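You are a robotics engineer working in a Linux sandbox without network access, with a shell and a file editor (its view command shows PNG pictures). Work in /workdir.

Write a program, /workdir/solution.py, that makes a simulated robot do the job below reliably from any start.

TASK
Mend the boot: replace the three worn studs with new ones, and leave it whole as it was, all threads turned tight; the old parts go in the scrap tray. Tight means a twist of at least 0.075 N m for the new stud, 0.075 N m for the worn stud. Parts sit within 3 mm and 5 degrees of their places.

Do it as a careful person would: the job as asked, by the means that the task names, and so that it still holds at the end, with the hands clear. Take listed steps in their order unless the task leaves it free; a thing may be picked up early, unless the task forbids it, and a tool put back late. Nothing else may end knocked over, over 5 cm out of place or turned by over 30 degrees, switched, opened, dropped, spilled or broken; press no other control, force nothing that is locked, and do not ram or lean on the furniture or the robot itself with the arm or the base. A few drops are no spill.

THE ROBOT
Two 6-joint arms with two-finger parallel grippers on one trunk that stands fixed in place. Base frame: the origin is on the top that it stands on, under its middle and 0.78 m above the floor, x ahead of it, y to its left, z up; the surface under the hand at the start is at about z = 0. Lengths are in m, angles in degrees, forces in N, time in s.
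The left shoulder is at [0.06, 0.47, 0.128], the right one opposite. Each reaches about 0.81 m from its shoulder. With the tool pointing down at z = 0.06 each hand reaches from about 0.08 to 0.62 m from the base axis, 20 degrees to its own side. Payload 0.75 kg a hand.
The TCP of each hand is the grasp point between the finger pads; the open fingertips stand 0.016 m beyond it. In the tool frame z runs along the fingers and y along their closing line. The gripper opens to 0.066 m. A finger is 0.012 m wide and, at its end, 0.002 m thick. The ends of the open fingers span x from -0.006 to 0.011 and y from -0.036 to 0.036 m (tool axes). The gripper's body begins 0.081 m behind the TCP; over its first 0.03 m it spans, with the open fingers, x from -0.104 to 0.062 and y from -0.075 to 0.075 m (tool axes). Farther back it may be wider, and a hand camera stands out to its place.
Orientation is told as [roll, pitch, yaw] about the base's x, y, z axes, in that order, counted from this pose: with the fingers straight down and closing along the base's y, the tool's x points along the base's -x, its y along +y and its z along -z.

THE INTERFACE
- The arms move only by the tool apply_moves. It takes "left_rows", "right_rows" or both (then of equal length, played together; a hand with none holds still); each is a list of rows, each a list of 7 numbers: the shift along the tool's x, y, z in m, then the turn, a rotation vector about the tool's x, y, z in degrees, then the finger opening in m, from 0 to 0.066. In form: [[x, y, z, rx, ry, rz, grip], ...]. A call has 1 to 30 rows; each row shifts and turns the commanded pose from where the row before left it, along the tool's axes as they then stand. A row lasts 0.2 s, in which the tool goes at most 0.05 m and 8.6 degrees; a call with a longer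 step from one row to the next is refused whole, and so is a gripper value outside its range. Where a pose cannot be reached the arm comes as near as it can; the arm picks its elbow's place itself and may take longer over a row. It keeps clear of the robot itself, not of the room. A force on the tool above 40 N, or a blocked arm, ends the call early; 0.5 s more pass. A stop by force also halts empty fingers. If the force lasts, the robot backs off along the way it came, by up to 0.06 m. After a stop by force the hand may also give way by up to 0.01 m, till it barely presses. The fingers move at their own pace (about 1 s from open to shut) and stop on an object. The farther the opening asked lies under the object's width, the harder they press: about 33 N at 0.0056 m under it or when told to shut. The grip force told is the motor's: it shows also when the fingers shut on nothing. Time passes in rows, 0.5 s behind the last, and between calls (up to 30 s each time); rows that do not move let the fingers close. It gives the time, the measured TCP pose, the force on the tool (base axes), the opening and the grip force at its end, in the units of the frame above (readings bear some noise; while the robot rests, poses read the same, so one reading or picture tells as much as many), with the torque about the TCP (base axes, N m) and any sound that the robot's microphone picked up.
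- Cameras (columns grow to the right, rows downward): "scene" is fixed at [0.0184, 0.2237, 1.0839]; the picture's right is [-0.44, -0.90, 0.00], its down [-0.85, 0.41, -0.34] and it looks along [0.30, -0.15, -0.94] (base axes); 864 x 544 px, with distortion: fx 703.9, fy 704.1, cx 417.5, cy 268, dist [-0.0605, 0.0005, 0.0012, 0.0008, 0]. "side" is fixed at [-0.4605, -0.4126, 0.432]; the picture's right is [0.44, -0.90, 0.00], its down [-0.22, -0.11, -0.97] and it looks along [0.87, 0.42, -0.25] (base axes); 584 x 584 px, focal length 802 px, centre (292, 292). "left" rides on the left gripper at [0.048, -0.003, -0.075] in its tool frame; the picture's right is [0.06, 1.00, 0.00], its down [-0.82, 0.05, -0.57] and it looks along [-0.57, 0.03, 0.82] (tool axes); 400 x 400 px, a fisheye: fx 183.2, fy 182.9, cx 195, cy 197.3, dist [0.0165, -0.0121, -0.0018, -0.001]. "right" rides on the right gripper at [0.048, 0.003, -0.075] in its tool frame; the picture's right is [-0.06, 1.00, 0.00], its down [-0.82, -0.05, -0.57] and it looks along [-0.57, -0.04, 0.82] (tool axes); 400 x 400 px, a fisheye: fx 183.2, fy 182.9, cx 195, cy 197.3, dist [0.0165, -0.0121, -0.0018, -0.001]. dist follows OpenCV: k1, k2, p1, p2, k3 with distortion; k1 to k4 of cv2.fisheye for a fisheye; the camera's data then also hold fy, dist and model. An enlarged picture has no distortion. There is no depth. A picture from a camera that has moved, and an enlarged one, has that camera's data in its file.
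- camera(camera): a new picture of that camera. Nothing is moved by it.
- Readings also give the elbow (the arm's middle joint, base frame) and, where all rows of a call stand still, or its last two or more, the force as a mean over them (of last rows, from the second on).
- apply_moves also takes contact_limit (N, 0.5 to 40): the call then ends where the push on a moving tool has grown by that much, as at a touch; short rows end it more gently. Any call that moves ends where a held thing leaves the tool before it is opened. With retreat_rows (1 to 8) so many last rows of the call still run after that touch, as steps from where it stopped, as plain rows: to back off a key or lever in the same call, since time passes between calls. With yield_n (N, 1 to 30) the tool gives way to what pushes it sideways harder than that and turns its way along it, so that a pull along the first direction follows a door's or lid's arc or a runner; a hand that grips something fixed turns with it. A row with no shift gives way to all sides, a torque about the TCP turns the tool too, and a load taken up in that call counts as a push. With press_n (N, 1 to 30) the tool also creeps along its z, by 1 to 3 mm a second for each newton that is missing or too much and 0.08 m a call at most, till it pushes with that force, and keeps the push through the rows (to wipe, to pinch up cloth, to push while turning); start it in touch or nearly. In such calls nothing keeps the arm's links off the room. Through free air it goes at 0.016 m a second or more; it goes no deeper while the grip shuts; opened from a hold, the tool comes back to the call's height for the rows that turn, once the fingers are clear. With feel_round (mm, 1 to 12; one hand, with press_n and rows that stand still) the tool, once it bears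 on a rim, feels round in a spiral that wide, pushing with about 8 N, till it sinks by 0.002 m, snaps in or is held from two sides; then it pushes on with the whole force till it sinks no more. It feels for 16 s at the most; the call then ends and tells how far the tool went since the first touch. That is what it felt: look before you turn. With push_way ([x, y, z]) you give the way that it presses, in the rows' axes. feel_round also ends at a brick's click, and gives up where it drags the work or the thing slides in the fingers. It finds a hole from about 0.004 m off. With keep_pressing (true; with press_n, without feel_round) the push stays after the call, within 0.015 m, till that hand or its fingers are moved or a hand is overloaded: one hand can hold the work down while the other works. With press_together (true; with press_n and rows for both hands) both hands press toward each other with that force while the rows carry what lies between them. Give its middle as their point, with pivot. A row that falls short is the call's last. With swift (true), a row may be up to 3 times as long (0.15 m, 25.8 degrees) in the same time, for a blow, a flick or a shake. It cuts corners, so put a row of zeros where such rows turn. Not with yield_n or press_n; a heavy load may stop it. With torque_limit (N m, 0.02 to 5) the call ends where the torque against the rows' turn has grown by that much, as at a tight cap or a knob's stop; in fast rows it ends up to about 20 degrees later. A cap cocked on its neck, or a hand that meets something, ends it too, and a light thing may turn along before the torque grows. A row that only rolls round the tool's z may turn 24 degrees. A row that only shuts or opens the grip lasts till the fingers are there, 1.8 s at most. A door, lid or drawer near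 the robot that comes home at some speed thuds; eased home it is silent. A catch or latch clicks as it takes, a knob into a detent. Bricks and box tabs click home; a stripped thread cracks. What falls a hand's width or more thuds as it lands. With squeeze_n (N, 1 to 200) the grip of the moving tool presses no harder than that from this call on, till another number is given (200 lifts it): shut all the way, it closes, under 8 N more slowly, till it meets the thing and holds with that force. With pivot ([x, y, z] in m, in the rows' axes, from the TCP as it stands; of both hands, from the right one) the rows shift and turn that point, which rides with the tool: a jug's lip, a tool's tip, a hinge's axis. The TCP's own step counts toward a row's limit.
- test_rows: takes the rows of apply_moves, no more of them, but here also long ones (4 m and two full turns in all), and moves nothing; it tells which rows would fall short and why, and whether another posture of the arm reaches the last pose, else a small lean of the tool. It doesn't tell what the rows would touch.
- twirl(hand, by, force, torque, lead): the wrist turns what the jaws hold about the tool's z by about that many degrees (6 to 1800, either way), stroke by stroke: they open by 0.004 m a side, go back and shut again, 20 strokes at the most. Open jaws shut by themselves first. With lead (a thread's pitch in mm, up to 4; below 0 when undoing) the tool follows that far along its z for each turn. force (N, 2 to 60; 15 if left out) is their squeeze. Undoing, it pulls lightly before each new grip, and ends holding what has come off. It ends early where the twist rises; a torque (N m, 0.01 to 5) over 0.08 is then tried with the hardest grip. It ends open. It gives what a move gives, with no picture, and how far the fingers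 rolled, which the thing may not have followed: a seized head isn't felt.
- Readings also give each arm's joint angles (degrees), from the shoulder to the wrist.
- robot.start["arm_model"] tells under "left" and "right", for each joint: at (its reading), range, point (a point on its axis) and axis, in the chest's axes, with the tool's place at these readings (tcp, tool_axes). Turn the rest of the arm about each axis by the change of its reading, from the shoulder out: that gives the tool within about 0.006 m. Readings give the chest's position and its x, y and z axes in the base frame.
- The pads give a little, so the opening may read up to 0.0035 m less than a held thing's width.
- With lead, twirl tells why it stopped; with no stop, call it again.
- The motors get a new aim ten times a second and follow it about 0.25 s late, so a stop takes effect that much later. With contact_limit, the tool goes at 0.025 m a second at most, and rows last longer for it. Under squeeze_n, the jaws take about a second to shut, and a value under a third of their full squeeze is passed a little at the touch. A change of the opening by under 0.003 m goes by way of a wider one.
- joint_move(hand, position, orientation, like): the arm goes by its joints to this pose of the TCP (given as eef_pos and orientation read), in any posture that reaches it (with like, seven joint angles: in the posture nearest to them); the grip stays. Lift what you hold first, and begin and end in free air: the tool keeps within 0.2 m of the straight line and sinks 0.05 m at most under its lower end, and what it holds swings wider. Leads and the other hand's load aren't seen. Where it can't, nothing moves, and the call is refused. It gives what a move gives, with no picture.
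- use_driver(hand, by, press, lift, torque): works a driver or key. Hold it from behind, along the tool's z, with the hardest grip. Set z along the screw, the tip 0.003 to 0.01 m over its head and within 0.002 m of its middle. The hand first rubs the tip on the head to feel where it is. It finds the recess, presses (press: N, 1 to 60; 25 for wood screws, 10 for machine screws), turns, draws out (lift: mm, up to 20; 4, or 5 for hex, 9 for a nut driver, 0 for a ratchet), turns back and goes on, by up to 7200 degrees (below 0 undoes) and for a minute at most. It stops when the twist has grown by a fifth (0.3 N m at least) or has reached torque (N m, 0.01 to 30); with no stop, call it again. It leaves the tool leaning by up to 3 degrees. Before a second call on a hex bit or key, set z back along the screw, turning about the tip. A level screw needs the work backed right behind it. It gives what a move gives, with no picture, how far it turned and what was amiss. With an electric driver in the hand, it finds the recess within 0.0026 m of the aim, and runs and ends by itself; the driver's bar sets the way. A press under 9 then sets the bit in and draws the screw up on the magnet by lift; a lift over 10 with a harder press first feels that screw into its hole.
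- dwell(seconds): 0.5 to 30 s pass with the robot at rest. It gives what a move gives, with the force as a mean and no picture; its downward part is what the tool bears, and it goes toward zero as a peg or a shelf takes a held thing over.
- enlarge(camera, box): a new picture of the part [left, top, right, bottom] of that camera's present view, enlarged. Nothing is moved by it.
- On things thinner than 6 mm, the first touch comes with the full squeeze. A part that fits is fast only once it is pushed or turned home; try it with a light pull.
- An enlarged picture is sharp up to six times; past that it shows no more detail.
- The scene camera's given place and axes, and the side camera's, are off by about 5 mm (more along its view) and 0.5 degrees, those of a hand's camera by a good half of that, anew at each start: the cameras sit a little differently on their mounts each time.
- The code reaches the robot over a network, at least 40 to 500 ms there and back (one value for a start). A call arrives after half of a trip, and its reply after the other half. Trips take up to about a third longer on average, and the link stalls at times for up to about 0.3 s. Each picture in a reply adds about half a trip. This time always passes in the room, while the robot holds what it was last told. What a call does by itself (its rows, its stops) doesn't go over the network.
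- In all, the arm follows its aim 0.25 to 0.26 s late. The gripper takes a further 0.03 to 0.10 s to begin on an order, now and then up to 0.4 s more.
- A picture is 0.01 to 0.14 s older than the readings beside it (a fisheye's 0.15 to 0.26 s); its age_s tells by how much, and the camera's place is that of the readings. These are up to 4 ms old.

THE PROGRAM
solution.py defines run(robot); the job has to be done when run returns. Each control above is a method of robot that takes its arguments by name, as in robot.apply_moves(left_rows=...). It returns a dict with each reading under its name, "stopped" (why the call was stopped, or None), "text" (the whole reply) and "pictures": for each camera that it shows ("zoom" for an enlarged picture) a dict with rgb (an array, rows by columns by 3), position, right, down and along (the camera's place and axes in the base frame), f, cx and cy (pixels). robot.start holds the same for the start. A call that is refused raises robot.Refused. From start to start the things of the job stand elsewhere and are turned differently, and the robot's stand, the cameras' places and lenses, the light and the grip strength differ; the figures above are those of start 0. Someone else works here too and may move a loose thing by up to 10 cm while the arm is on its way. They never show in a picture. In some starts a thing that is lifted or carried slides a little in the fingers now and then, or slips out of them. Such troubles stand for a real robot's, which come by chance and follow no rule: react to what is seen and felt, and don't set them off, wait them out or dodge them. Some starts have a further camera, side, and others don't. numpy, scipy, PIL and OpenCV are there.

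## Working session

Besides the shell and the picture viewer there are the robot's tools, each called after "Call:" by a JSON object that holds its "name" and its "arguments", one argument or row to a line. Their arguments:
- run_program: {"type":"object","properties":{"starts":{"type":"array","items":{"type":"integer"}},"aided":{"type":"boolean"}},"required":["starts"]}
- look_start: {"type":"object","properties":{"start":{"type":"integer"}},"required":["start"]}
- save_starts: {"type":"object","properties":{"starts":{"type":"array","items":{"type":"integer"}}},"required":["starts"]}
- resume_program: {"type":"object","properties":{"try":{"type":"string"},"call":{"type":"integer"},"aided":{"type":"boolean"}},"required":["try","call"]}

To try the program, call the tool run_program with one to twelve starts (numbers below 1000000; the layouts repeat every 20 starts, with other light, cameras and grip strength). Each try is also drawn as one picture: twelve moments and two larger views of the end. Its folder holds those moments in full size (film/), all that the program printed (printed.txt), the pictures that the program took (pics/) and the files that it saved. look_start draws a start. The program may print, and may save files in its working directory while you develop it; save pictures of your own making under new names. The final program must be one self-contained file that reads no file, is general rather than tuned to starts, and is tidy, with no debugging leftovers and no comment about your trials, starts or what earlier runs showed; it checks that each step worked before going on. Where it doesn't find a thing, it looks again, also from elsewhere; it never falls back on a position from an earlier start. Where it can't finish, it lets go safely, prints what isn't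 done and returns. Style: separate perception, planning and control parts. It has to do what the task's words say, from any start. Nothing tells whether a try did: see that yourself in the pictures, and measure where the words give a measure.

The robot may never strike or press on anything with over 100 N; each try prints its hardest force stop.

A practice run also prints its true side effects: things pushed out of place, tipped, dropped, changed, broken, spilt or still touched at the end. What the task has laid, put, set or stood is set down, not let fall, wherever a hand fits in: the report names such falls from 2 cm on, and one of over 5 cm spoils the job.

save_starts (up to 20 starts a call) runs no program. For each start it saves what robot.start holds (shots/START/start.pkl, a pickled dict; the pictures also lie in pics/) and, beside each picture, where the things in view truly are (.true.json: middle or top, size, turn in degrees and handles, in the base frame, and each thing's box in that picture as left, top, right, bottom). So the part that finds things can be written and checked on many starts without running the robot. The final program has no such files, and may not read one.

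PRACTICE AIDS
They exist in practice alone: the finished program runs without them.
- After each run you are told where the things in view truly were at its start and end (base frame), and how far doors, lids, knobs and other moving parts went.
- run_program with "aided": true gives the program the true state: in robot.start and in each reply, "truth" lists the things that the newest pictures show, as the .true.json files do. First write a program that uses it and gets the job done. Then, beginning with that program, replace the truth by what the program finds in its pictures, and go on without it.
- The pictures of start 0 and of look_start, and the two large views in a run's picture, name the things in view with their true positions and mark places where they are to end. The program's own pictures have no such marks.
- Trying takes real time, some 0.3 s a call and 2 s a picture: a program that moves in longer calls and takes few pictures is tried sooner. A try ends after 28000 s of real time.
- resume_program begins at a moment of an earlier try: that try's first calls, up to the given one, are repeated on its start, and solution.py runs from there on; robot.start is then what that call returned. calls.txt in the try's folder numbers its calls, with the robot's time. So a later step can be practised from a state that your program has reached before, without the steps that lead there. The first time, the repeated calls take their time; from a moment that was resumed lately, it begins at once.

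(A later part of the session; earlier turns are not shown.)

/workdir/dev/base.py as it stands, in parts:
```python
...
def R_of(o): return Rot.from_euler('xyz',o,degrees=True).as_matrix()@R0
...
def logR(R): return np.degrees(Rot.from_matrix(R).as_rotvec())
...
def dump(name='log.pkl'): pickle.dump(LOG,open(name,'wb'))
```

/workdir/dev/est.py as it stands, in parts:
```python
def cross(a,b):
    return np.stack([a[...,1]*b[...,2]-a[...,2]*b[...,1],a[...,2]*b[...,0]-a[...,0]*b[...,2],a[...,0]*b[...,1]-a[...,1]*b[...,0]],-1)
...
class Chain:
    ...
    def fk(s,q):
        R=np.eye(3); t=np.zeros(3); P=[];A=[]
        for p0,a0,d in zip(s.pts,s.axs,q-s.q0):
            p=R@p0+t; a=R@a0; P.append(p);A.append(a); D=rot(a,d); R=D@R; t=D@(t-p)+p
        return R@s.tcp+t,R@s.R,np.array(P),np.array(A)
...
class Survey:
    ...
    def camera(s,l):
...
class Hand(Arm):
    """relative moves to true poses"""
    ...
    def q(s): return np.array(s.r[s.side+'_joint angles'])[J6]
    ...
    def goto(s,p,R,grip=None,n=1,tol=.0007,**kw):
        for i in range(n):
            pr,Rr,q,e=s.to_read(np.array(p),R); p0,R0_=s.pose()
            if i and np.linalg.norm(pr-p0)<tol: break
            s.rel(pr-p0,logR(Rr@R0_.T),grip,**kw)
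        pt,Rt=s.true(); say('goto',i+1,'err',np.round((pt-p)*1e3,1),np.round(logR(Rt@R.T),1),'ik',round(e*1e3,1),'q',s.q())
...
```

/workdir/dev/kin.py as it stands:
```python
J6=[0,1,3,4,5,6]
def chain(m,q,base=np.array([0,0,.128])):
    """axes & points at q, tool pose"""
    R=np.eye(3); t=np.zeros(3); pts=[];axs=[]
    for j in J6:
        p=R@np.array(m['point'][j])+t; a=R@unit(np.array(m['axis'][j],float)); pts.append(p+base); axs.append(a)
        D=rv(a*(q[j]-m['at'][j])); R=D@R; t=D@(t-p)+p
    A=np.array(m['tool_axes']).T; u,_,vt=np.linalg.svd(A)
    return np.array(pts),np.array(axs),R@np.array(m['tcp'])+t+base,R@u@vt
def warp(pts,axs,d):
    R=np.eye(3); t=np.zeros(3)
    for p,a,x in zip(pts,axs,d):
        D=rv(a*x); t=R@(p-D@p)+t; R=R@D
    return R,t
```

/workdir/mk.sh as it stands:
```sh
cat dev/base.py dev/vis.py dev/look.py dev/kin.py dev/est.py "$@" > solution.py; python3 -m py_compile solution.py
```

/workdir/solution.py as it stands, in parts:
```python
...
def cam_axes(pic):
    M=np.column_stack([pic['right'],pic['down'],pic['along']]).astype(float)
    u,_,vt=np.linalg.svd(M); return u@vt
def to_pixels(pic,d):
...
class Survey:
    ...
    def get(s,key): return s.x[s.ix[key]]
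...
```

```bash
cd /workdir && python3 - <<'E'
import pickle,numpy as np
from PIL import Image
np.set_printoptions(precision=2,suppress=True,linewidth=200)
W=Image.new('RGB',(4*480,5*305))
for i in range(20):
    s=pickle.load(open('shots/%d/start.pkl'%i,'rb')); p=s['pictures']['scene']
    print(i,np.array(s['left_eef_pos']),np.array(s['right_eef_pos']),'cam',np.array(p['position']),np.array(p['along']),p['rgb'].shape[:2],round(p['f']),np.array(s['chest position']))
    im=Image.fromarray(p['rgb']); im.thumbnail((480,305)); W.paste(im,((i%4)*480,(i//4)*305))
W.save('/tmp/m.png')
print(s.keys(), p.keys())
E
```

```text
0 [0.3  0.47 0.33] [ 0.31 -0.17  0.31] cam [0.02 0.22 1.08] [ 0.3  -0.15 -0.94] (544, 864) 704 [ 0.   -0.    0.13]
1 [0.3  0.18 0.31] [ 0.27 -0.1   0.31] cam [0.45 0.08 0.94] [-0.34 -0.09 -0.94] (544, 864) 629 [-0.   -0.    0.13]
2 [0.3  0.47 0.33] [ 0.3  -0.18  0.31] cam [0.27 0.03 1.11] [-0.08 -0.08 -0.99] (544, 864) 704 [-0.   -0.    0.13]
3 [0.27 0.11 0.31] [ 0.28 -0.07  0.31] cam [0.44 0.12 1.3 ] [-0.22 -0.09 -0.97] (544, 864) 704 [ 0.   -0.    0.13]
4 [0.26 0.13 0.31] [ 0.28 -0.08  0.31] cam [0.43 0.01 0.95] [-0.29  0.03 -0.96] (544, 864) 691 [ 0.   -0.    0.13]
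5 [0.26 0.12 0.31] [ 0.28 -0.09  0.31] cam [ 0.39 -0.04  0.96] [-0.24  0.09 -0.97] (544, 864) 672 [-0.    0.    0.13]
6 [0.28 0.08 0.31] [ 0.29 -0.19  0.31] cam [ 0.48 -0.14  0.93] [-0.33  0.13 -0.93] (544, 864) 644 [ 0.   -0.    0.13]
7 [0.26 0.12 0.31] [ 0.27 -0.1   0.31] cam [ 0.45 -0.15  0.92] [-0.3   0.23 -0.92] (544, 864) 690 [ 0.   -0.    0.13]
8 [0.26 0.12 0.31] [ 0.27 -0.09  0.31] cam [0.38 0.24 0.93] [-0.24 -0.31 -0.92] (544, 864) 641 [ 0.   -0.    0.13]
9 [0.28 0.08 0.31] [ 0.29 -0.21  0.31] cam [ 0.45 -0.14  0.94] [-0.3   0.14 -0.94] (544, 864) 639 [ 0.   -0.    0.13]
10 [0.28 0.08 0.31] [ 0.3  -0.18  0.31] cam [ 0.24 -0.17  0.97] [-0.03  0.22 -0.97] (544, 864) 704 [0.   0.   0.13]
11 [0.31 0.17 0.31] [ 0.27 -0.11  0.31] cam [ 0.44 -0.09  0.94] [-0.29  0.15 -0.94] (544, 864) 676 [-0.    0.    0.13]
12 [0.27 0.11 0.31] [ 0.27 -0.11  0.31] cam [0.4  0.24 0.92] [-0.27 -0.31 -0.91] (544, 864) 632 [-0.    0.    0.13]
13 [0.3  0.47 0.33] [ 0.28 -0.21  0.31] cam [-0.07  0.04  1.06] [ 0.34  0.07 -0.94] (544, 864) 704 [-0.   -0.    0.13]
14 [0.31 0.17 0.31] [ 0.27 -0.09  0.31] cam [ 0.38 -0.06  0.96] [-0.22  0.12 -0.97] (544, 864) 677 [-0.   -0.    0.13]
15 [0.26 0.12 0.31] [ 0.27 -0.09  0.31] cam [ 0.2  -0.03  0.98] [ 0.03  0.07 -1.  ] (544, 864) 651 [0.   0.   0.13]
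16 [0.28 0.22 0.31] [ 0.3  -0.47  0.33] cam [ 0.1  -0.17  1.1 ] [ 0.13  0.32 -0.94] (544, 864) 704 [-0.    0.    0.13]
17 [0.26 0.12 0.31] [ 0.28 -0.07  0.31] cam [0.45 0.3  1.27] [-0.23 -0.26 -0.94] (544, 864) 704 [0.   0.   0.13]
18 [0.31 0.17 0.31] [ 0.28 -0.08  0.31] cam [0.02 0.12 0.95] [ 0.26 -0.15 -0.95] (544, 864) 633 [-0.   -0.    0.13]
19 [0.28 0.22 0.31] [ 0.3  -0.47  0.32] cam [ 0.14 -0.13  1.09] [ 0.08  0.24 -0.97] (544, 864) 704 [ 0.   -0.    0.13]
dict_keys(['stopped', 'text', 't', 'left_eef_pos', 'left_orientation', 'left_contact_force', 'left_ft_torque', 'left_grip_width', 'left_gripper_force', 'left_joint angles', 'left_elbow', 'right_eef_pos', 'right_orientation', 'right_contact_force', 'right_ft_torque', 'right_grip_width', 'right_gripper_force', 'right_joint angles', 'right_elbow', 'chest position', 'chest axes', 'pictures', 'arm_model']) dict_keys(['position', 'right', 'down', 'along', 'f', 'cx', 'cy', 'fy', 'dist', 'model', 'age_s', 'rgb'])
```

View /tmp/m.png

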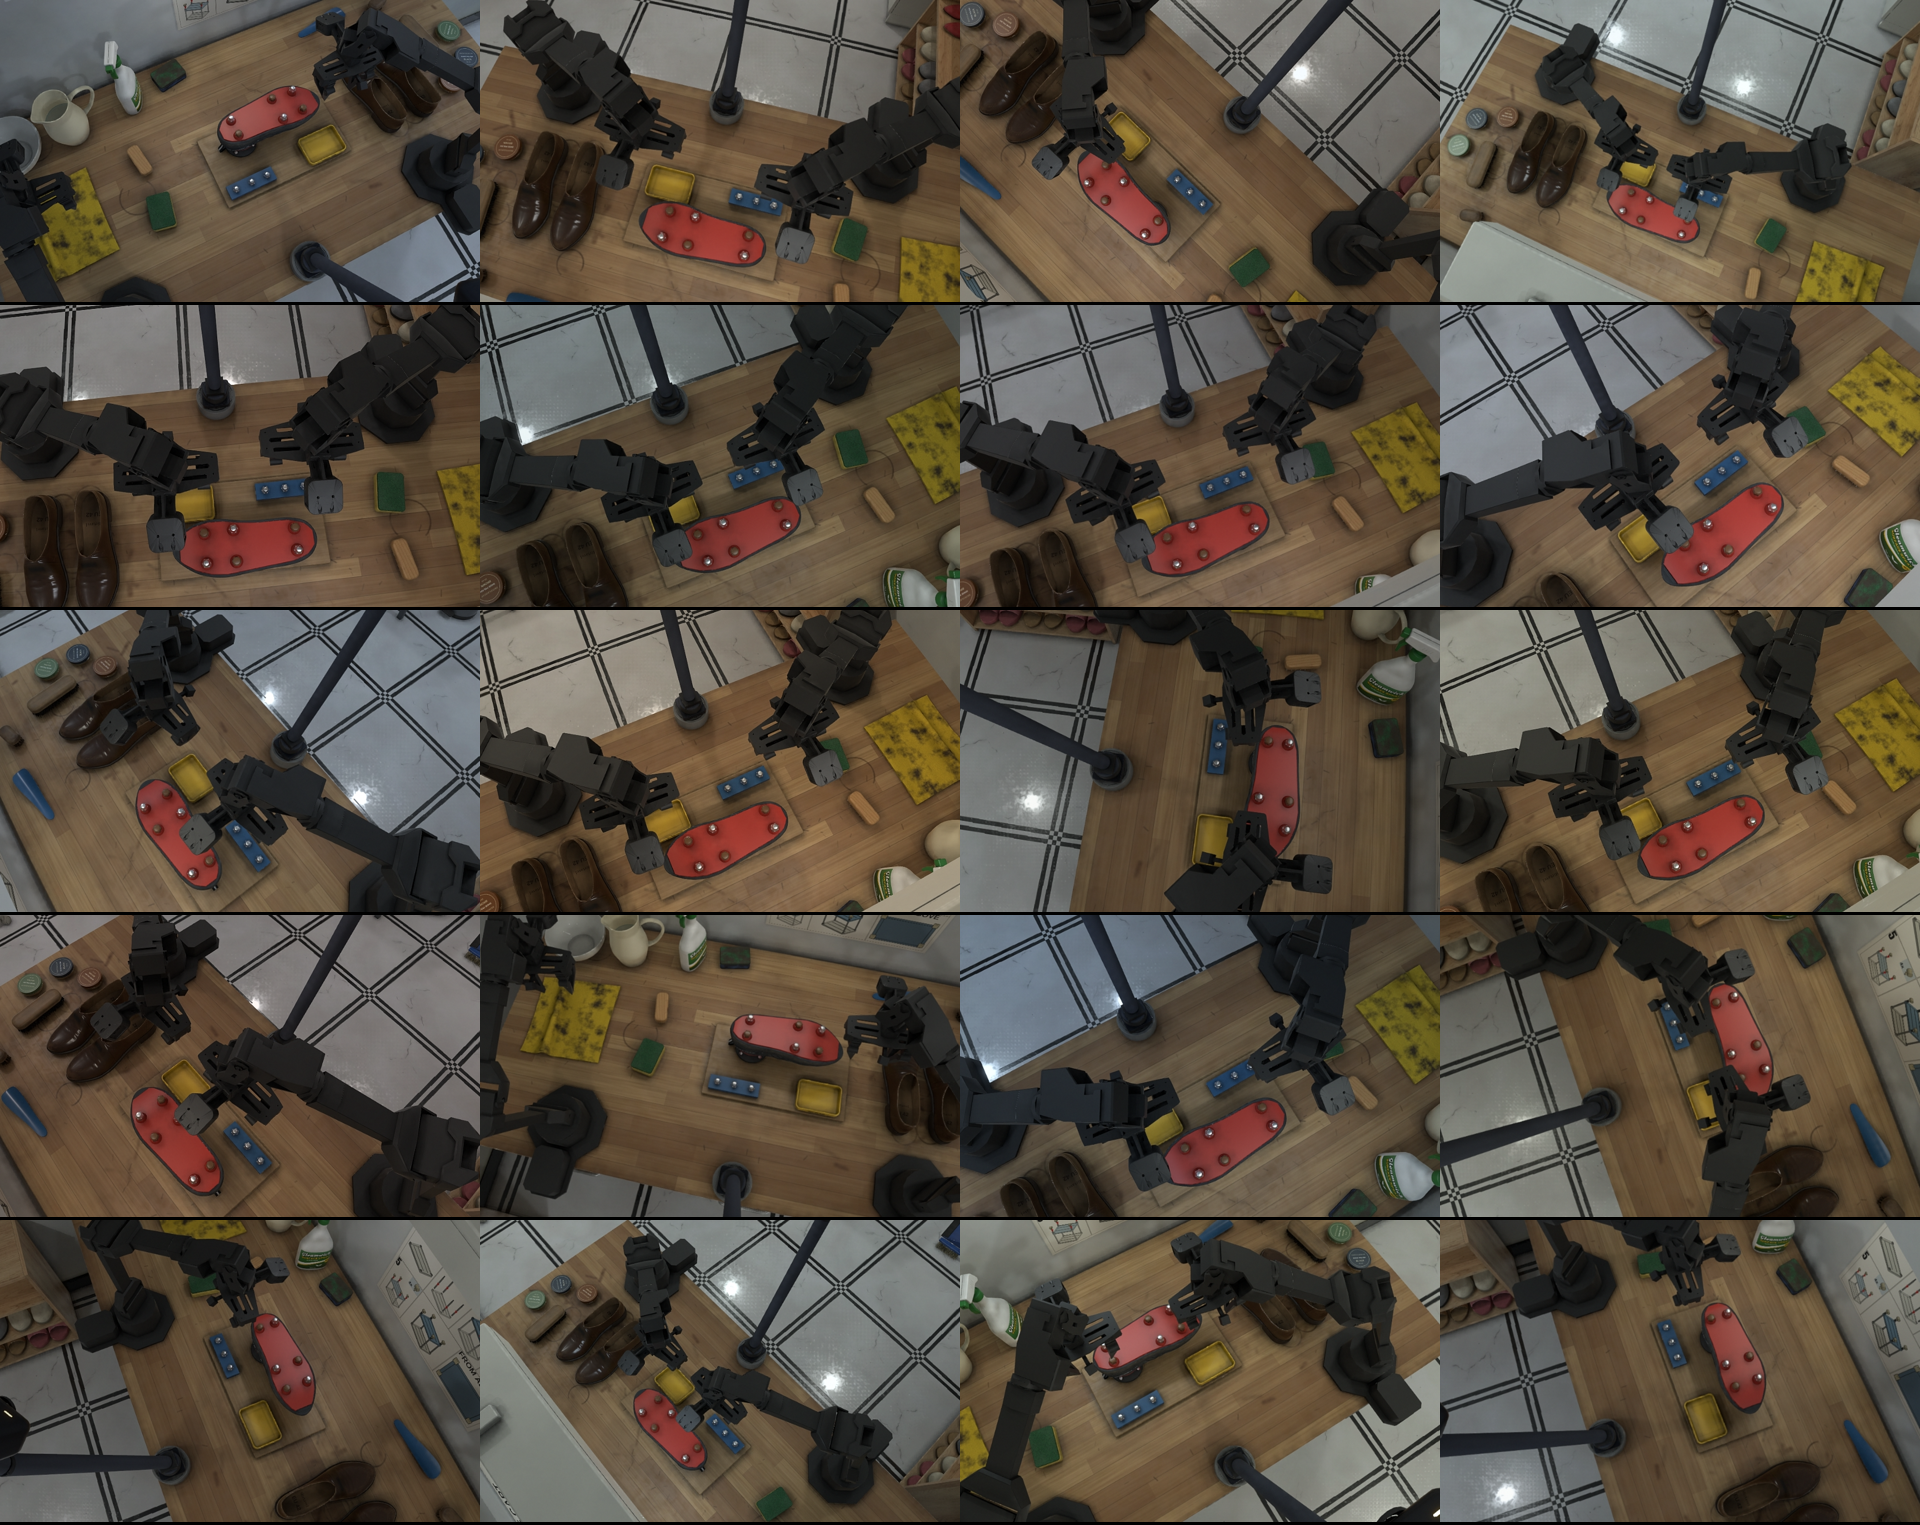

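```bash
cd /workdir && cat > dev/e9.py <<'E'
def run(robot):
    S=Survey(robot.start); D={}
    A={h:Hand(robot,h,S) for h in ('left','right')}
    for h,sg in (('left',1),('right',-1)):
        A[h].goto([.3,sg*.47,.33],R_of([0,0,0]))
    r=robot.camera(camera='scene'); pic=r['pictures']['scene']
    rng=np.random.default_rng(0)
    for h,sg,tgt in (('left',1,[.36,.03,.23]),('right',-1,[.34,-.14,.22])):
        a=A[h]; a.goto(tgt,R_of([0,0,-sg*55])); qc=a.q(); L=[]
        pc,Rc,*_=a.ch.fk(qc)
        for k in range(50):
            per=np.array([14,18,12,16,10,20]); step=np.array([.3,.4,.4,.6,.6,.6])*np.where(((k+per//4)//(per//2))%2,-1,1)
            qn=qc+step; pn,Rn,*_=a.ch.fk(qn)
            a.r=robot.apply_moves(**{h+'_rows':[[*map(float,Rc.T@(pn-pc)),*map(float,logR(Rc.T@Rn)),.066]]})
            qc,pc,Rc=qn,pn,Rn; p,R,P,Ax=a.ch.fk(a.q())
            J=np.vstack([cross(Ax,p-P).T,Ax.T]); tau=J.T@np.r_[a.r[h+'_contact_force'],a.r[h+'_ft_torque']]
            L.append(np.r_[qc,a.q(),tau])
        D[h]=np.array(L); a.goto([.3,sg*.47,.33],R_of([0,0,0]))
    pickle.dump((D,pic),open('d.pkl','wb'))
E
sh mk.sh dev/e9.py
```

```text
(no output)
```

Call:
{"name": "run_program", "arguments": {
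  "starts": [1,3],
  "aided": true
}}

```text
start 1: the program ran to its end; ended at 125 s after 107 calls; force stops 0; side effects: none; picture: runs/012_start1/film.png
truly, at the start (base frame, m): new stud middle [0.405, 0.135, 0.148], turned 180.0 degrees; new stud middle [0.255, 0.19, 0.032], turned 180.0 degrees; new stud middle [0.255, 0.143, 0.032], turned 180.0 degrees; new stud middle [0.35, 0.009, 0.148], turned 180.0 degrees; new stud middle [0.412, -0.051, 0.148], turned 180.0 degrees; new stud middle [0.255, 0.096, 0.032], turned 180.0 degrees; worn stud middle [0.36, 0.135, 0.145], turned 180.0 degrees; worn stud middle [0.414, 0.009, 0.145], turned 180.0 degrees; worn stud middle [0.352, -0.051, 0.145], turned 180.0 degrees; scrap tray top [0.268, -0.09, 0.016], turned 180.0 degrees; black football boot middle [0.383, 0.029, 0.078], turned 180.0 degrees; scrap tray middle [0.268, -0.09, 0.023], turned 180.0 degrees; iron last middle [0.33, 0.03, 0.051], turned 180.0 degrees; sponge middle [0.29, 0.4, 0.016]; spray bottle trigger middle [0.616, 0.362, 0.225], turned to -0.0 degrees (shut 0.0, open 20.0); loafer middle [0.36, -0.32, 0.042], turned 0.0 degrees
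truly, at the end (base frame, m): new stud middle [0.405, 0.135, 0.148], turned 180.0 degrees; new stud middle [0.255, 0.19, 0.032], turned 180.0 degrees; new stud middle [0.255, 0.143, 0.032], turned 180.0 degrees; new stud middle [0.35, 0.009, 0.148], turned 180.0 degrees; new stud middle [0.412, -0.051, 0.148], turned 180.0 degrees; new stud middle [0.255, 0.096, 0.032], turned 180.0 degrees; worn stud middle [0.36, 0.135, 0.145], turned 180.0 degrees; worn stud middle [0.414, 0.009, 0.145], turned 180.0 degrees; worn stud middle [0.352, -0.051, 0.145], turned 180.0 degrees; scrap tray top [0.268, -0.09, 0.016], turned 180.0 degrees; loafer middle [0.36, -0.44, 0.042], turned 0.0 degrees; sponge middle [0.29, 0.4, 0.016]; loafer middle [0.36, -0.32, 0.042], turned 0.0 degrees; nail brush middle [0.45, 0.4, 0.017], turned 10.0 degrees; spray bottle trigger middle [0.616, 0.362, 0.225], turned to -0.0 degrees (shut 0.0, open 20.0); microfibre cloth middle [0.37, 0.67, 0.006]
truly, parts that move: spray bottle trigger turns from 0 (shut) to 20 (open) degrees: -0 at the start, -0 to -0 on the way, -0 at the end

start 3: the program ran to its end; ended at 132 s after 107 calls; force stops 0; side effects: none; picture: runs/012_start3/film.png
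truly, at the start (base frame, m): new stud middle [0.405, 0.135, 0.148], turned 180.0 degrees; new stud middle [0.255, 0.19, 0.032], turned 180.0 degrees; new stud middle [0.255, 0.143, 0.032], turned 180.0 degrees; new stud middle [0.35, 0.009, 0.148], turned 180.0 degrees; new stud middle [0.412, -0.051, 0.148], turned 180.0 degrees; new stud middle [0.255, 0.096, 0.032], turned 180.0 degrees; worn stud middle [0.36, 0.135, 0.145], turned 180.0 degrees; worn stud middle [0.414, 0.009, 0.145], turned 180.0 degrees; worn stud middle [0.352, -0.051, 0.145], turned 180.0 degrees; scrap tray top [0.268, -0.09, 0.016], turned 180.0 degrees; black football boot middle [0.383, 0.029, 0.078], turned 180.0 degrees; scrap tray middle [0.268, -0.09, 0.023], turned 180.0 degrees; iron last middle [0.33, 0.03, 0.051], turned 180.0 degrees; loafer middle [0.36, -0.32, 0.042], turned 0.0 degrees; sponge middle [0.29, 0.4, 0.016]; spray bottle trigger middle [0.616, 0.362, 0.225], turned to -0.0 degrees (shut 0.0, open 20.0)
truly, at the end (base frame, m): new stud middle [0.405, 0.135, 0.148], turned 180.0 degrees; new stud middle [0.255, 0.19, 0.032], turned 180.0 degrees; new stud middle [0.255, 0.143, 0.032], turned 180.0 degrees; new stud middle [0.35, 0.009, 0.148], turned 180.0 degrees; new stud middle [0.412, -0.051, 0.148], turned 180.0 degrees; new stud middle [0.255, 0.096, 0.032], turned 180.0 degrees; worn stud middle [0.36, 0.135, 0.145], turned 180.0 degrees; worn stud middle [0.414, 0.009, 0.145], turned 180.0 degrees; worn stud middle [0.352, -0.051, 0.145], turned 180.0 degrees; scrap tray top [0.268, -0.09, 0.016], turned 180.0 degrees; loafer middle [0.36, -0.44, 0.042], turned 0.0 degrees; sponge middle [0.29, 0.4, 0.016]; loafer middle [0.36, -0.32, 0.042],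 turned 0.0 degrees; nail brush middle [0.45, 0.4, 0.017], turned 10.0 degrees; spray bottle trigger middle [0.616, 0.362, 0.225], turned to -0.0 degrees (shut 0.0, open 20.0); microfibre cloth middle [0.37, 0.67, 0.006]
truly, parts that move: spray bottle trigger turns from 0 (shut) to 20 (open) degrees: -0 at the start, -0 to -0 on the way, -0 at the end; middle drawer of the bench slides from 0 (shut) to 360 (open) mm: 0 at the start, 0 to 0 on the way, 0 at the end
```

```bash
cd /workdir; ls runs; python3 -c "import matplotlib; print(matplotlib.__version__)"
```

```text
002_start0
003_start0
004_start1
005_start0
006_start0
007_start0
008_start0
009_start0
010_start0
011_start0
012_start1
012_start3Traceback (most recent call last):
  File "<string>", line 1, in <module>
    import matplotlib; print(matplotlib.__version__)
    ^^^^^^^^^^^^^^^^^
ModuleNotFoundError: No module named 'matplotlib'
```

```bash
cd /workdir && ls -l --time-style=full-iso runs/012_start1 runs/012_start3 runs/011_start0 runs/012_start*/pics/*zoom* runs/012_start*/pics/00[1-9]* 2>/dev/null | cut -c30-; python3 - <<'E'
import pickle,numpy as np
np.set_printoptions(precision=2,suppress=True,linewidth=200)
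for s in (1,3):
    D,pic=pickle.load(open('runs/012_start%d/d.pkl'%s,'rb'))
    for h,L in D.items():
        qc,q,tau=L[:,:6],L[:,6:12],L[:,12:]
        e=qc-q; out=[]
        for j in range(6):
            A=np.c_[e[:,j],np.ones(len(e))]; c=np.linalg.lstsq(A,tau[:,j],rcond=None)[0]
            mv=np.diff(q[:,j]); up=tau[1:,j][mv>.15]; dn=tau[1:,j][mv<-.15]
            print(s,h,j,'k %.2f Nm/deg resid %.2f deg | e range %.2f %.2f | tau up %.2f+-%.2f dn %.2f+-%.2f'%(c[0],np.std(A@c-tau[:,j])/abs(c[0]),e[:,j].min(),e[:,j].max(),up.mean(),up.std(),dn.mean(),dn.std()))
D,pic=pickle.load(open('runs/012_start1/d.pkl','rb')); L=D['left']
for j in (1,2): print(L[:32,j]-L[0,j]); print(L[:32,6+j]-L[0,j]); print(L[:32,12+j])
E
```

```text
76 1970-01-01 00:00:00.000000000 +0000 runs/012_start1/pics/004_scene.json
59 1970-01-01 00:00:00.000000000 +0000 runs/012_start1/pics/004_scene.png
76 1970-01-01 00:00:00.000000000 +0000 runs/012_start3/pics/004_scene.json
12 1970-01-01 00:00:00.000000000 +0000 runs/012_start3/pics/004_scene.png



306 1970-01-01 00:00:00.000000000 +0000 calls.txt
096 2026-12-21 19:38:31.340563247 +0000 film
689 1970-01-01 00:00:00.000000000 +0000 film.png
334 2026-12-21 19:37:27.309517939 +0000 log.pkl
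010 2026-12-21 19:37:27.308704310 +0000 out.txt
096 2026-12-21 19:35:34.062894699 +0000 pics
  0 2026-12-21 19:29:28.207753752 +0000 printed.txt
717 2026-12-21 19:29:26.867821578 +0000 solution.py
847 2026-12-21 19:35:32.098341027 +0000 state.pkl



368 1970-01-01 00:00:00.000000000 +0000 calls.txt
167 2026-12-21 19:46:45.836290558 +0000 d.pkl
096 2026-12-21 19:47:01.100580816 +0000 film
393 1970-01-01 00:00:00.000000000 +0000 film.png
542 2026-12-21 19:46:45.835325616 +0000 out.txt
096 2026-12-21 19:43:59.564574559 +0000 pics
  0 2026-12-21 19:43:43.190822862 +0000 printed.txt
960 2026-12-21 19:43:41.861890616 +0000 solution.py



374 1970-01-01 00:00:00.000000000 +0000 calls.txt
167 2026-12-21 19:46:52.997931297 +0000 d.pkl
096 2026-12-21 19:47:08.764581080 +0000 film
174 1970-01-01 00:00:00.000000000 +0000 film.png
548 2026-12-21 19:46:52.996536804 +0000 out.txt
096 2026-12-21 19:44:00.790337087 +0000 pics
  0 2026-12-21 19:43:43.323247646 +0000 printed.txt
960 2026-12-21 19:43:41.970592891 +0000 solution.py
1 left 0 k -0.12 Nm/deg resid 2.14 deg | e range -0.40 0.40 | tau up -0.09+-0.24 dn 0.07+-0.21
1 left 1 k -0.17 Nm/deg resid 2.64 deg | e range -3.60 -0.10 | tau up 0.18+-0.41 dn 0.11+-0.47
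1 left 2 k 0.15 Nm/deg resid 3.48 deg | e range -2.80 5.50 | tau up -0.47+-0.71 dn 0.03+-0.44
1 left 3 k -0.21 Nm/deg resid 0.49 deg | e range -0.40 0.50 | tau up -0.06+-0.09 dn 0.07+-0.08
1 left 4 k -0.49 Nm/deg resid 1.61 deg | e range -3.10 1.20 | tau up -0.13+-0.81 dn -0.76+-0.91
1 left 5 k -0.05 Nm/deg resid 0.62 deg | e range -0.30 0.60 | tau up -0.01+-0.03 dn 0.02+-0.03
1 right 0 k -0.44 Nm/deg resid 0.53 deg | e range -0.60 0.00 | tau up -0.07+-0.24 dn 0.09+-0.22
1 right 1 k -0.27 Nm/deg resid 2.35 deg | e range -1.80 0.10 | tau up -0.08+-0.66 dn 0.30+-0.62
1 right 2 k -2.10 Nm/deg resid 0.53 deg | e range -0.30 1.50 | tau up -1.65+-0.65 dn 1.12+-0.81
1 right 3 k -0.21 Nm/deg resid 0.57 deg | e range -0.30 0.50 | tau up -0.07+-0.10 dn 0.06+-0.11
1 right 4 k -0.46 Nm/deg resid 2.06 deg | e range -0.60 0.70 | tau up -0.30+-1.00 dn -0.11+-0.86
1 right 5 k -0.02 Nm/deg resid 1.02 deg | e range -0.70 0.30 | tau up -0.01+-0.02 dn 0.00+-0.02
3 left 0 k -0.03 Nm/deg resid 8.44 deg | e range -0.30 0.40 | tau up -0.04+-0.29 dn 0.02+-0.25
3 left 1 k -0.21 Nm/deg resid 2.85 deg | e range -3.30 2.30 | tau up 0.26+-0.61 dn 0.39+-0.60
3 left 2 k 0.10 Nm/deg resid 6.53 deg | e range -4.70 4.20 | tau up -0.34+-0.76 dn 0.38+-0.53
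3 left 3 k -0.31 Nm/deg resid 0.33 deg | e range -0.30 0.60 | tau up -0.10+-0.08 dn 0.09+-0.08
3 left 4 k -0.32 Nm/deg resid 2.78 deg | e range -2.20 2.60 | tau up 0.40+-0.80 dn -0.70+-0.87
3 left 5 k -0.08 Nm/deg resid 0.45 deg | e range -0.10 0.80 | tau up -0.01+-0.03 dn 0.02+-0.04
3 right 0 k -0.58 Nm/deg resid 0.38 deg | e range -0.50 0.20 | tau up -0.11+-0.22 dn 0.17+-0.21
3 right 1 k -0.41 Nm/deg resid 1.32 deg | e range -1.70 -0.10 | tau up 0.00+-0.44 dn 0.27+-0.56
3 right 2 k -2.82 Nm/deg resid 0.33 deg | e range 0.10 1.40 | tau up -1.38+-0.87 dn 0.90+-0.76
3 right 3 k -0.25 Nm/deg resid 0.48 deg | e range -0.30 0.70 | tau up -0.07+-0.13 dn 0.08+-0.10
3 right 4 k -0.26 Nm/deg resid 3.60 deg | e range -0.70 0.30 | tau up -0.24+-0.95 dn -0.35+-0.87
3 right 5 k -0.02 Nm/deg resid 0.98 deg | e range -0.30 0.70 | tau up -0.01+-0.02 dn 0.01+-0.02
[ 0.   0.4  0.8  1.2  1.6  1.2  0.8  0.4  0.  -0.4 -0.8 -1.2 -1.6 -2.  -1.6 -1.2 -0.8 -0.4  0.   0.4  0.8  1.2  1.6  1.2  0.8  0.4  0.  -0.4 -0.8 -1.2 -1.6 -2. ]
[ 1.7  1.6  1.5  1.8  2.6  1.7  2.3  1.9  1.7  1.3  0.6  0.7  0.3  1.  -0.5 -0.9 -0.5  0.6  0.9  0.5  0.9  2.2  2.2  1.9  1.9  1.2  1.5  1.6 -0.5  0.   0.1 -0.6]
[-0.2   0.26  0.59  0.21  0.41  0.45 -0.16 -0.5  -0.29  0.2  -0.08  0.58  0.01  0.83  0.51  0.23  0.56  0.35  0.2  -0.24 -0.35  0.25 -0.46  0.   -0.24 -0.11  0.43  0.1  -0.23  0.82  0.09 -0.13]
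[ 0.   0.4  0.8  0.4  0.  -0.4 -0.8 -1.2 -1.6 -1.2 -0.8 -0.4  0.   0.4  0.8  0.4  0.  -0.4 -0.8 -1.2 -1.6 -1.2 -0.8 -0.4  0.   0.4  0.8  0.4  0.  -0.4 -0.8 -1.2]
[-2.9  1.4  1.5  0.2 -1.5  2.4 -2.8 -3.1 -4.4 -1.5 -0.1 -1.1 -3.6 -2.3  1.   2.2  0.7 -0.4 -1.6  0.9 -1.4 -1.6 -0.9  0.7 -0.7  2.1  0.3 -2.4  2.8  0.6 -1.2 -3.2]
[ 0.26 -1.08 -0.06  0.56  0.77 -0.7   0.18  0.17  0.07 -0.48 -1.09 -0.51  0.27 -0.2   0.47 -0.29  0.89 -0.3   0.64 -0.96 -0.1   0.16  0.28  0.05 -0.47 -1.2  -0.44  0.32 -1.51  0.2  -0.79  0.25]
```

```bash
cd /workdir && python3 - <<'E'
import pickle,numpy as np
np.set_printoptions(precision=1,suppress=True,linewidth=220,formatter={'float':lambda x:'%5.1f'%x})
for s in (1,3):
  D,pic=pickle.load(open('runs/012_start%d/d.pkl'%s,'rb')); L=D['right']; print(L[0,6:12], D['left'][0,6:12])
  for j in (0,1,2,4): print(j,L[:34,j]-L[0,j]); print(' ',L[:34,6+j]-L[0,j]); print(' ',L[:34,12+j])
E
sed -n 1,14p runs/012_start1/calls.txt; sed -n 60,66p runs/012_start1/calls.txt
```

```text
[ 50.0  14.7  72.6  -0.3  93.9  -5.2] [ 55.6  47.4  15.2  -0.2 118.8   1.8]
0 [  0.0   0.3   0.6   0.9   0.6   0.3   0.0  -0.3  -0.6  -0.9  -1.2  -0.9  -0.6  -0.3   0.0   0.3   0.6   0.9   0.6   0.3   0.0  -0.3  -0.6  -0.9  -1.2  -0.9  -0.6  -0.3   0.0   0.3   0.6   0.9   0.6   0.3]
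  [  0.0   0.5   0.7   1.0   1.0   0.8   0.5   0.3   0.0  -0.4  -0.7  -0.7  -0.5   0.0   0.1   0.6   0.8   1.1   1.1   0.7   0.5   0.1   0.0  -0.3  -0.8  -0.8  -0.5  -0.1   0.1   0.5   0.8   1.1   1.1   0.9]
  [  0.3   0.3   0.2  -0.2   0.2   0.4   0.0  -0.1   0.2   0.6   0.2  -0.1  -0.1   0.2   0.0   0.3  -0.0  -0.2  -0.3   0.1   0.2  -0.0   0.1  -0.3   0.1  -0.1  -0.2   0.2  -0.0  -0.1  -0.1   0.1  -0.0   0.4]
1 [  0.0   0.4   0.8   1.2   1.6   1.2   0.8   0.4  -0.0  -0.4  -0.8  -1.2  -1.6  -2.0  -1.6  -1.2  -0.8  -0.4  -0.0   0.4   0.8   1.2   1.6   1.2   0.8   0.4  -0.0  -0.4  -0.8  -1.2  -1.6  -2.0  -1.6  -1.2]
  [  0.1   0.5   0.7   1.4   1.9   2.0   2.0   2.0   1.7   0.9   0.7   0.3  -0.2  -0.5  -0.6  -0.6  -0.6   0.1   0.1   0.6   0.9   1.3   1.9   1.9   1.9   1.9   1.5   1.3   0.5   0.0  -0.4  -0.7  -0.8  -0.9]
  [  0.4  -0.4  -0.5   1.1   0.7   0.7   0.2   1.3   0.9  -0.3  -0.3  -0.2   0.2  -0.2  -0.4   0.8   0.7   0.4   0.3   0.6   0.8   0.1  -0.6  -0.6  -0.3  -0.2  -0.4   0.7   1.0   1.1   0.8   1.5   1.4  -0.2]
2 [  0.0   0.4   0.8   0.4   0.0  -0.4  -0.8  -1.2  -1.6  -1.2  -0.8  -0.4   0.0   0.4   0.8   0.4   0.0  -0.4  -0.8  -1.2  -1.6  -1.2  -0.8  -0.4   0.0   0.4   0.8   0.4   0.0  -0.4  -0.8  -1.2  -1.6  -1.2]
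  [ -0.6  -0.6  -0.1  -0.1  -0.5  -1.1  -1.6  -1.9  -2.1  -2.0  -1.9  -1.4  -0.8  -0.5   0.1   0.0  -0.2  -1.1  -1.2  -1.6  -2.0  -2.0  -2.0  -1.5  -1.5  -1.1  -0.3  -0.2  -0.2  -0.3  -0.5  -1.1  -1.5  -1.5]
  [  1.2  -0.3  -0.5   2.4   2.0   1.6  -0.1   1.0   0.1  -2.2  -2.1  -2.1  -1.8  -2.1  -1.6   1.8   2.1   1.9   1.7   2.1   2.1   0.9  -0.3  -1.2  -1.1  -2.0  -2.3   0.4   0.3   0.3  -0.2   0.7   1.3  -0.1]
4 [  0.0   0.6   1.2   0.6   0.0  -0.6  -1.2  -1.8  -1.2  -0.6   0.0   0.6   1.2   0.6   0.0  -0.6  -1.2  -1.8  -1.2  -0.6   0.0   0.6   1.2   0.6   0.0  -0.6  -1.2  -1.8  -1.2  -0.6   0.0   0.6   1.2   0.6]
  [ -0.2   0.4   0.8   0.9   0.3  -0.1  -1.0  -1.3  -1.3  -1.1  -0.3   0.2   0.8   0.7  -0.1  -0.4  -1.2  -1.3  -1.3  -0.9  -0.1   0.4   1.4   0.8   0.5  -0.1  -1.0  -1.5  -1.4  -1.1  -0.7   0.2   0.7   0.4]
  [  0.6  -0.1  -0.3   1.3   1.3   1.0  -0.1   0.2  -0.4  -1.8  -1.7  -1.7  -1.7  -1.4  -1.0   1.0   1.5   1.4   1.2   1.3   1.2   0.6   0.0  -0.5  -0.6  -1.4  -1.5  -0.0  -0.4  -0.6  -0.7  -0.4   0.2   0.2]
[ 50.4  14.8  72.7  -0.2  93.7  -4.4] [ 55.5  46.7  19.0   0.0 117.4   1.8]
0 [  0.0   0.3   0.6   0.9   0.6   0.3   0.0  -0.3  -0.6  -0.9  -1.2  -0.9  -0.6  -0.3   0.0   0.3   0.6   0.9   0.6   0.3   0.0  -0.3  -0.6  -0.9  -1.2  -0.9  -0.6  -0.3   0.0   0.3   0.6   0.9   0.6   0.3]
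  [ -0.1   0.4   0.7   0.9   0.9   0.7   0.3   0.1  -0.1  -0.6  -1.0  -0.9  -0.6  -0.2   0.1   0.4   0.6   0.9   0.9   0.7   0.3   0.1  -0.1  -0.4  -0.8  -0.8  -0.7  -0.4   0.1   0.4   0.5   1.1   1.1   0.7]
  [ -0.4  -0.0  -0.1  -0.3   0.2   0.2   0.1   0.1   0.2   0.3   0.6   0.2  -0.3  -0.0  -0.0  -0.1  -0.7   0.3   0.4  -0.1   0.1   0.0   0.2  -0.0  -0.0   0.0   0.1  -0.3  -0.2  -0.1  -0.1   0.0  -0.1   0.0]
1 [  0.0   0.4   0.8   1.2   1.6   1.2   0.8   0.4  -0.0  -0.4  -0.8  -1.2  -1.6  -2.0  -1.6  -1.2  -0.8  -0.4  -0.0   0.4   0.8   1.2   1.6   1.2   0.8   0.4  -0.0  -0.4  -0.8  -1.2  -1.6  -2.0  -1.6  -1.2]
  [  0.1   0.7   1.1   1.6   1.9   1.9   1.9   1.9   1.5   1.0   0.7   0.4  -0.3  -0.6  -0.6  -0.6  -0.5  -0.2   0.2   0.6   1.0   1.4   1.8   1.9   1.9   1.9   1.6   0.9   0.8   0.4  -0.0  -0.4  -0.4  -0.4]
  [ -0.1   0.1  -0.4   0.1   0.0   0.5   0.9   1.4   1.3   0.3  -0.2   0.1  -0.3  -0.1  -0.3  -0.2  -0.3   0.4   0.5   0.3   0.4  -0.7   0.1  -0.9  -0.2   0.3   0.1  -0.1   1.2   0.9   1.0   1.4   0.6   0.4]
2 [  0.0   0.4   0.8   0.4   0.0  -0.4  -0.8  -1.2  -1.6  -1.2  -0.8  -0.4   0.0   0.4   0.8   0.4   0.0  -0.4  -0.8  -1.2  -1.6  -1.2  -0.8  -0.4   0.0   0.4   0.8   0.4   0.0  -0.4  -0.8  -1.2  -1.6  -1.2]
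  [ -0.5  -0.5  -0.3  -0.3  -0.5  -0.7  -1.0  -1.4  -1.7  -1.8  -1.6  -1.4  -0.8  -0.4  -0.3  -0.3  -0.5  -0.7  -1.1  -1.6  -2.0  -2.0  -1.7  -1.3  -0.9  -0.8  -0.4  -0.3  -0.4  -0.8  -1.3  -1.5  -1.9  -1.9]
  [  0.6   0.2  -0.3   1.1   1.2   1.1   0.4   0.5   0.6  -1.3  -2.0  -2.1  -2.0  -2.0  -1.2   0.2   0.4   1.9   1.8   1.8   1.9  -0.5   0.4  -1.7  -2.0  -0.9  -1.7  -2.1   0.4   0.3   0.1   0.7   0.6   0.7]
4 [  0.0   0.6   1.2   0.6   0.0  -0.6  -1.2  -1.8  -1.2  -0.6   0.0   0.6   1.2   0.6   0.0  -0.6  -1.2  -1.8  -1.2  -0.6   0.0   0.6   1.2   0.6   0.0  -0.6  -1.2  -1.8  -1.2  -0.6   0.0   0.6   1.2   0.6]
  [ -0.2   0.5   1.0   1.1   0.3  -0.2  -0.9  -1.3  -1.4  -0.9  -0.3   0.6   0.9   0.8   0.6  -0.2  -0.8  -1.3  -1.2  -0.6  -0.1   0.4   1.2   0.9   0.4   0.1  -0.5  -1.7  -1.0  -0.6   0.1   0.5   1.2   1.2]
  [  0.4  -0.0  -0.1   0.9   1.1   0.8  -0.0  -0.2  -0.4  -1.4  -1.7  -1.9  -1.6  -1.5  -0.6   0.4   0.6   1.4   1.1   1.2   1.2  -0.1   0.1  -0.7  -1.3  -0.9  -1.3  -1.4  -0.5  -0.5  -0.6  -0.3   0.0   0.4]
1 3.9 s apply_moves
2 8.4 s apply_moves
3 8.6 s camera
4 14.2 s apply_moves
5 15.4 s apply_moves
6 16.4 s apply_moves
7 17.3 s apply_moves
8 18.2 s apply_moves
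9 19.1 s apply_moves
10 20.2 s apply_moves
11 21.1 s apply_moves
12 22.0 s apply_moves
13 23.0 s apply_moves
14 23.9 s apply_moves
60 76.6 s apply_moves
61 77.5 s apply_moves
62 78.5 s apply_moves
63 79.4 s apply_moves
64 80.4 s apply_moves
65 81.3 s apply_moves
66 82.2 s apply_moves
```

```bash
cd /workdir && mkdir -p src && python3 - <<'E'
import pickle,numpy as np,cv2,sys
sys.path.insert(0,'/workdir')
from solution import *
np.set_printoptions(precision=2,suppress=True,linewidth=200)
dy={0:0,2:0,6:0,9:0,13:0,10:.05,19:.15,16:.2}
rows=[]
for i in range(20):
    s=pickle.load(open('shots/%d/start.pkl'%i,'rb')); p=s['pictures']['scene']; d=dy.get(i,.1); Rc=cam_axes(p)
    im=cv2.GaussianBlur(p['rgb'],(0,0),1); hsv=cv2.cvtColor(im,cv2.COLOR_RGB2HSV_FULL).astype(float)*[360/256,1/255,1]
    out=[]
    for P in ([.383,-.03+d,.133],[.255,.02+d,.026],[.268,-.19+d,.016],[.2,.0+d,0],[.255,-.08+d,.012]):
        u=np.round(to_pixels(p,Rc.T@(np.array(P)-p['position']))).astype(int); out+=list(hsv[u[1],u[0]])
    print(i,' | '.join('%3.0f %.2f %3.0f'%tuple(out[k:k+3]) for k in range(0,15,3)))
E
```

```text
0   4 0.50 155 | 212 0.48  93 |  46 0.68 132 |  34 0.33  92 |  37 0.33 107
1   4 0.67 161 | 208 0.54  93 |  42 0.74 141 |  34 0.45 110 |  35 0.41 114
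2   3 0.59 158 | 211 0.53  82 |  44 0.67 152 |  30 0.44 115 |  34 0.40 114
3   4 0.62 168 | 180 0.06  34 |  46 0.70 152 | 180 0.07  28 |  38 0.37 125
4   3 0.66 144 | 212 0.56  77 |  44 0.73 140 |  31 0.44 108 |  31 0.40 111
5   4 0.63 139 | 210 0.60  84 |  46 0.71 122 |  60 0.08  37 |  38 0.35 100
6   3 0.67 146 | 212 0.58  88 |  42 0.65 140 |  31 0.45 100 |  32 0.37 110
7   3 0.66 165 | 212 0.53 103 |  46 0.67 162 |  32 0.39 125 |  34 0.37 120
8   4 0.63 154 | 210 0.58  90 |  45 0.69 140 |   0 0.25   4 |  37 0.26  50
9   6 0.70 159 | 208 0.51  87 |  42 0.76 156 |  30 0.52 107 |  32 0.46 127
10   3 0.60 124 | 210 0.56  77 |  44 0.65 127 |  32 0.43  95 |  34 0.40  85
11   6 0.69 159 | 207 0.55  86 |  44 0.75 145 |  32 0.49 108 |  35 0.43 117
12   4 0.69 145 | 210 0.51  78 |  41 0.73 143 |  30 0.29  56 |  31 0.41  86
13   4 0.47 154 | 211 0.42  94 |  44 0.72 127 |  30 0.42  97 |  34 0.39 106
14   3 0.61 140 | 211 0.64  85 |  48 0.66 128 |  32 0.36  90 |  37 0.28 101
15   6 0.57 152 | 208 0.51  81 |  44 0.68 150 |  32 0.50 100 |  35 0.42 107
16   3 0.51 136 | 211 0.55  78 |  44 0.71 117 |  31 0.44  84 |  34 0.37  94
17   3 0.63 143 | 211 0.60  88 |  46 0.69 143 | 200 0.23  13 | 180 0.04  24
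18   1 0.43 171 | 207 0.43  93 |  45 0.66 149 |  34 0.40 113 |  37 0.35 122
19   6 0.54 148 | 208 0.44  73 |  45 0.67 112 |  34 0.42  98 |  37 0.38 105
```

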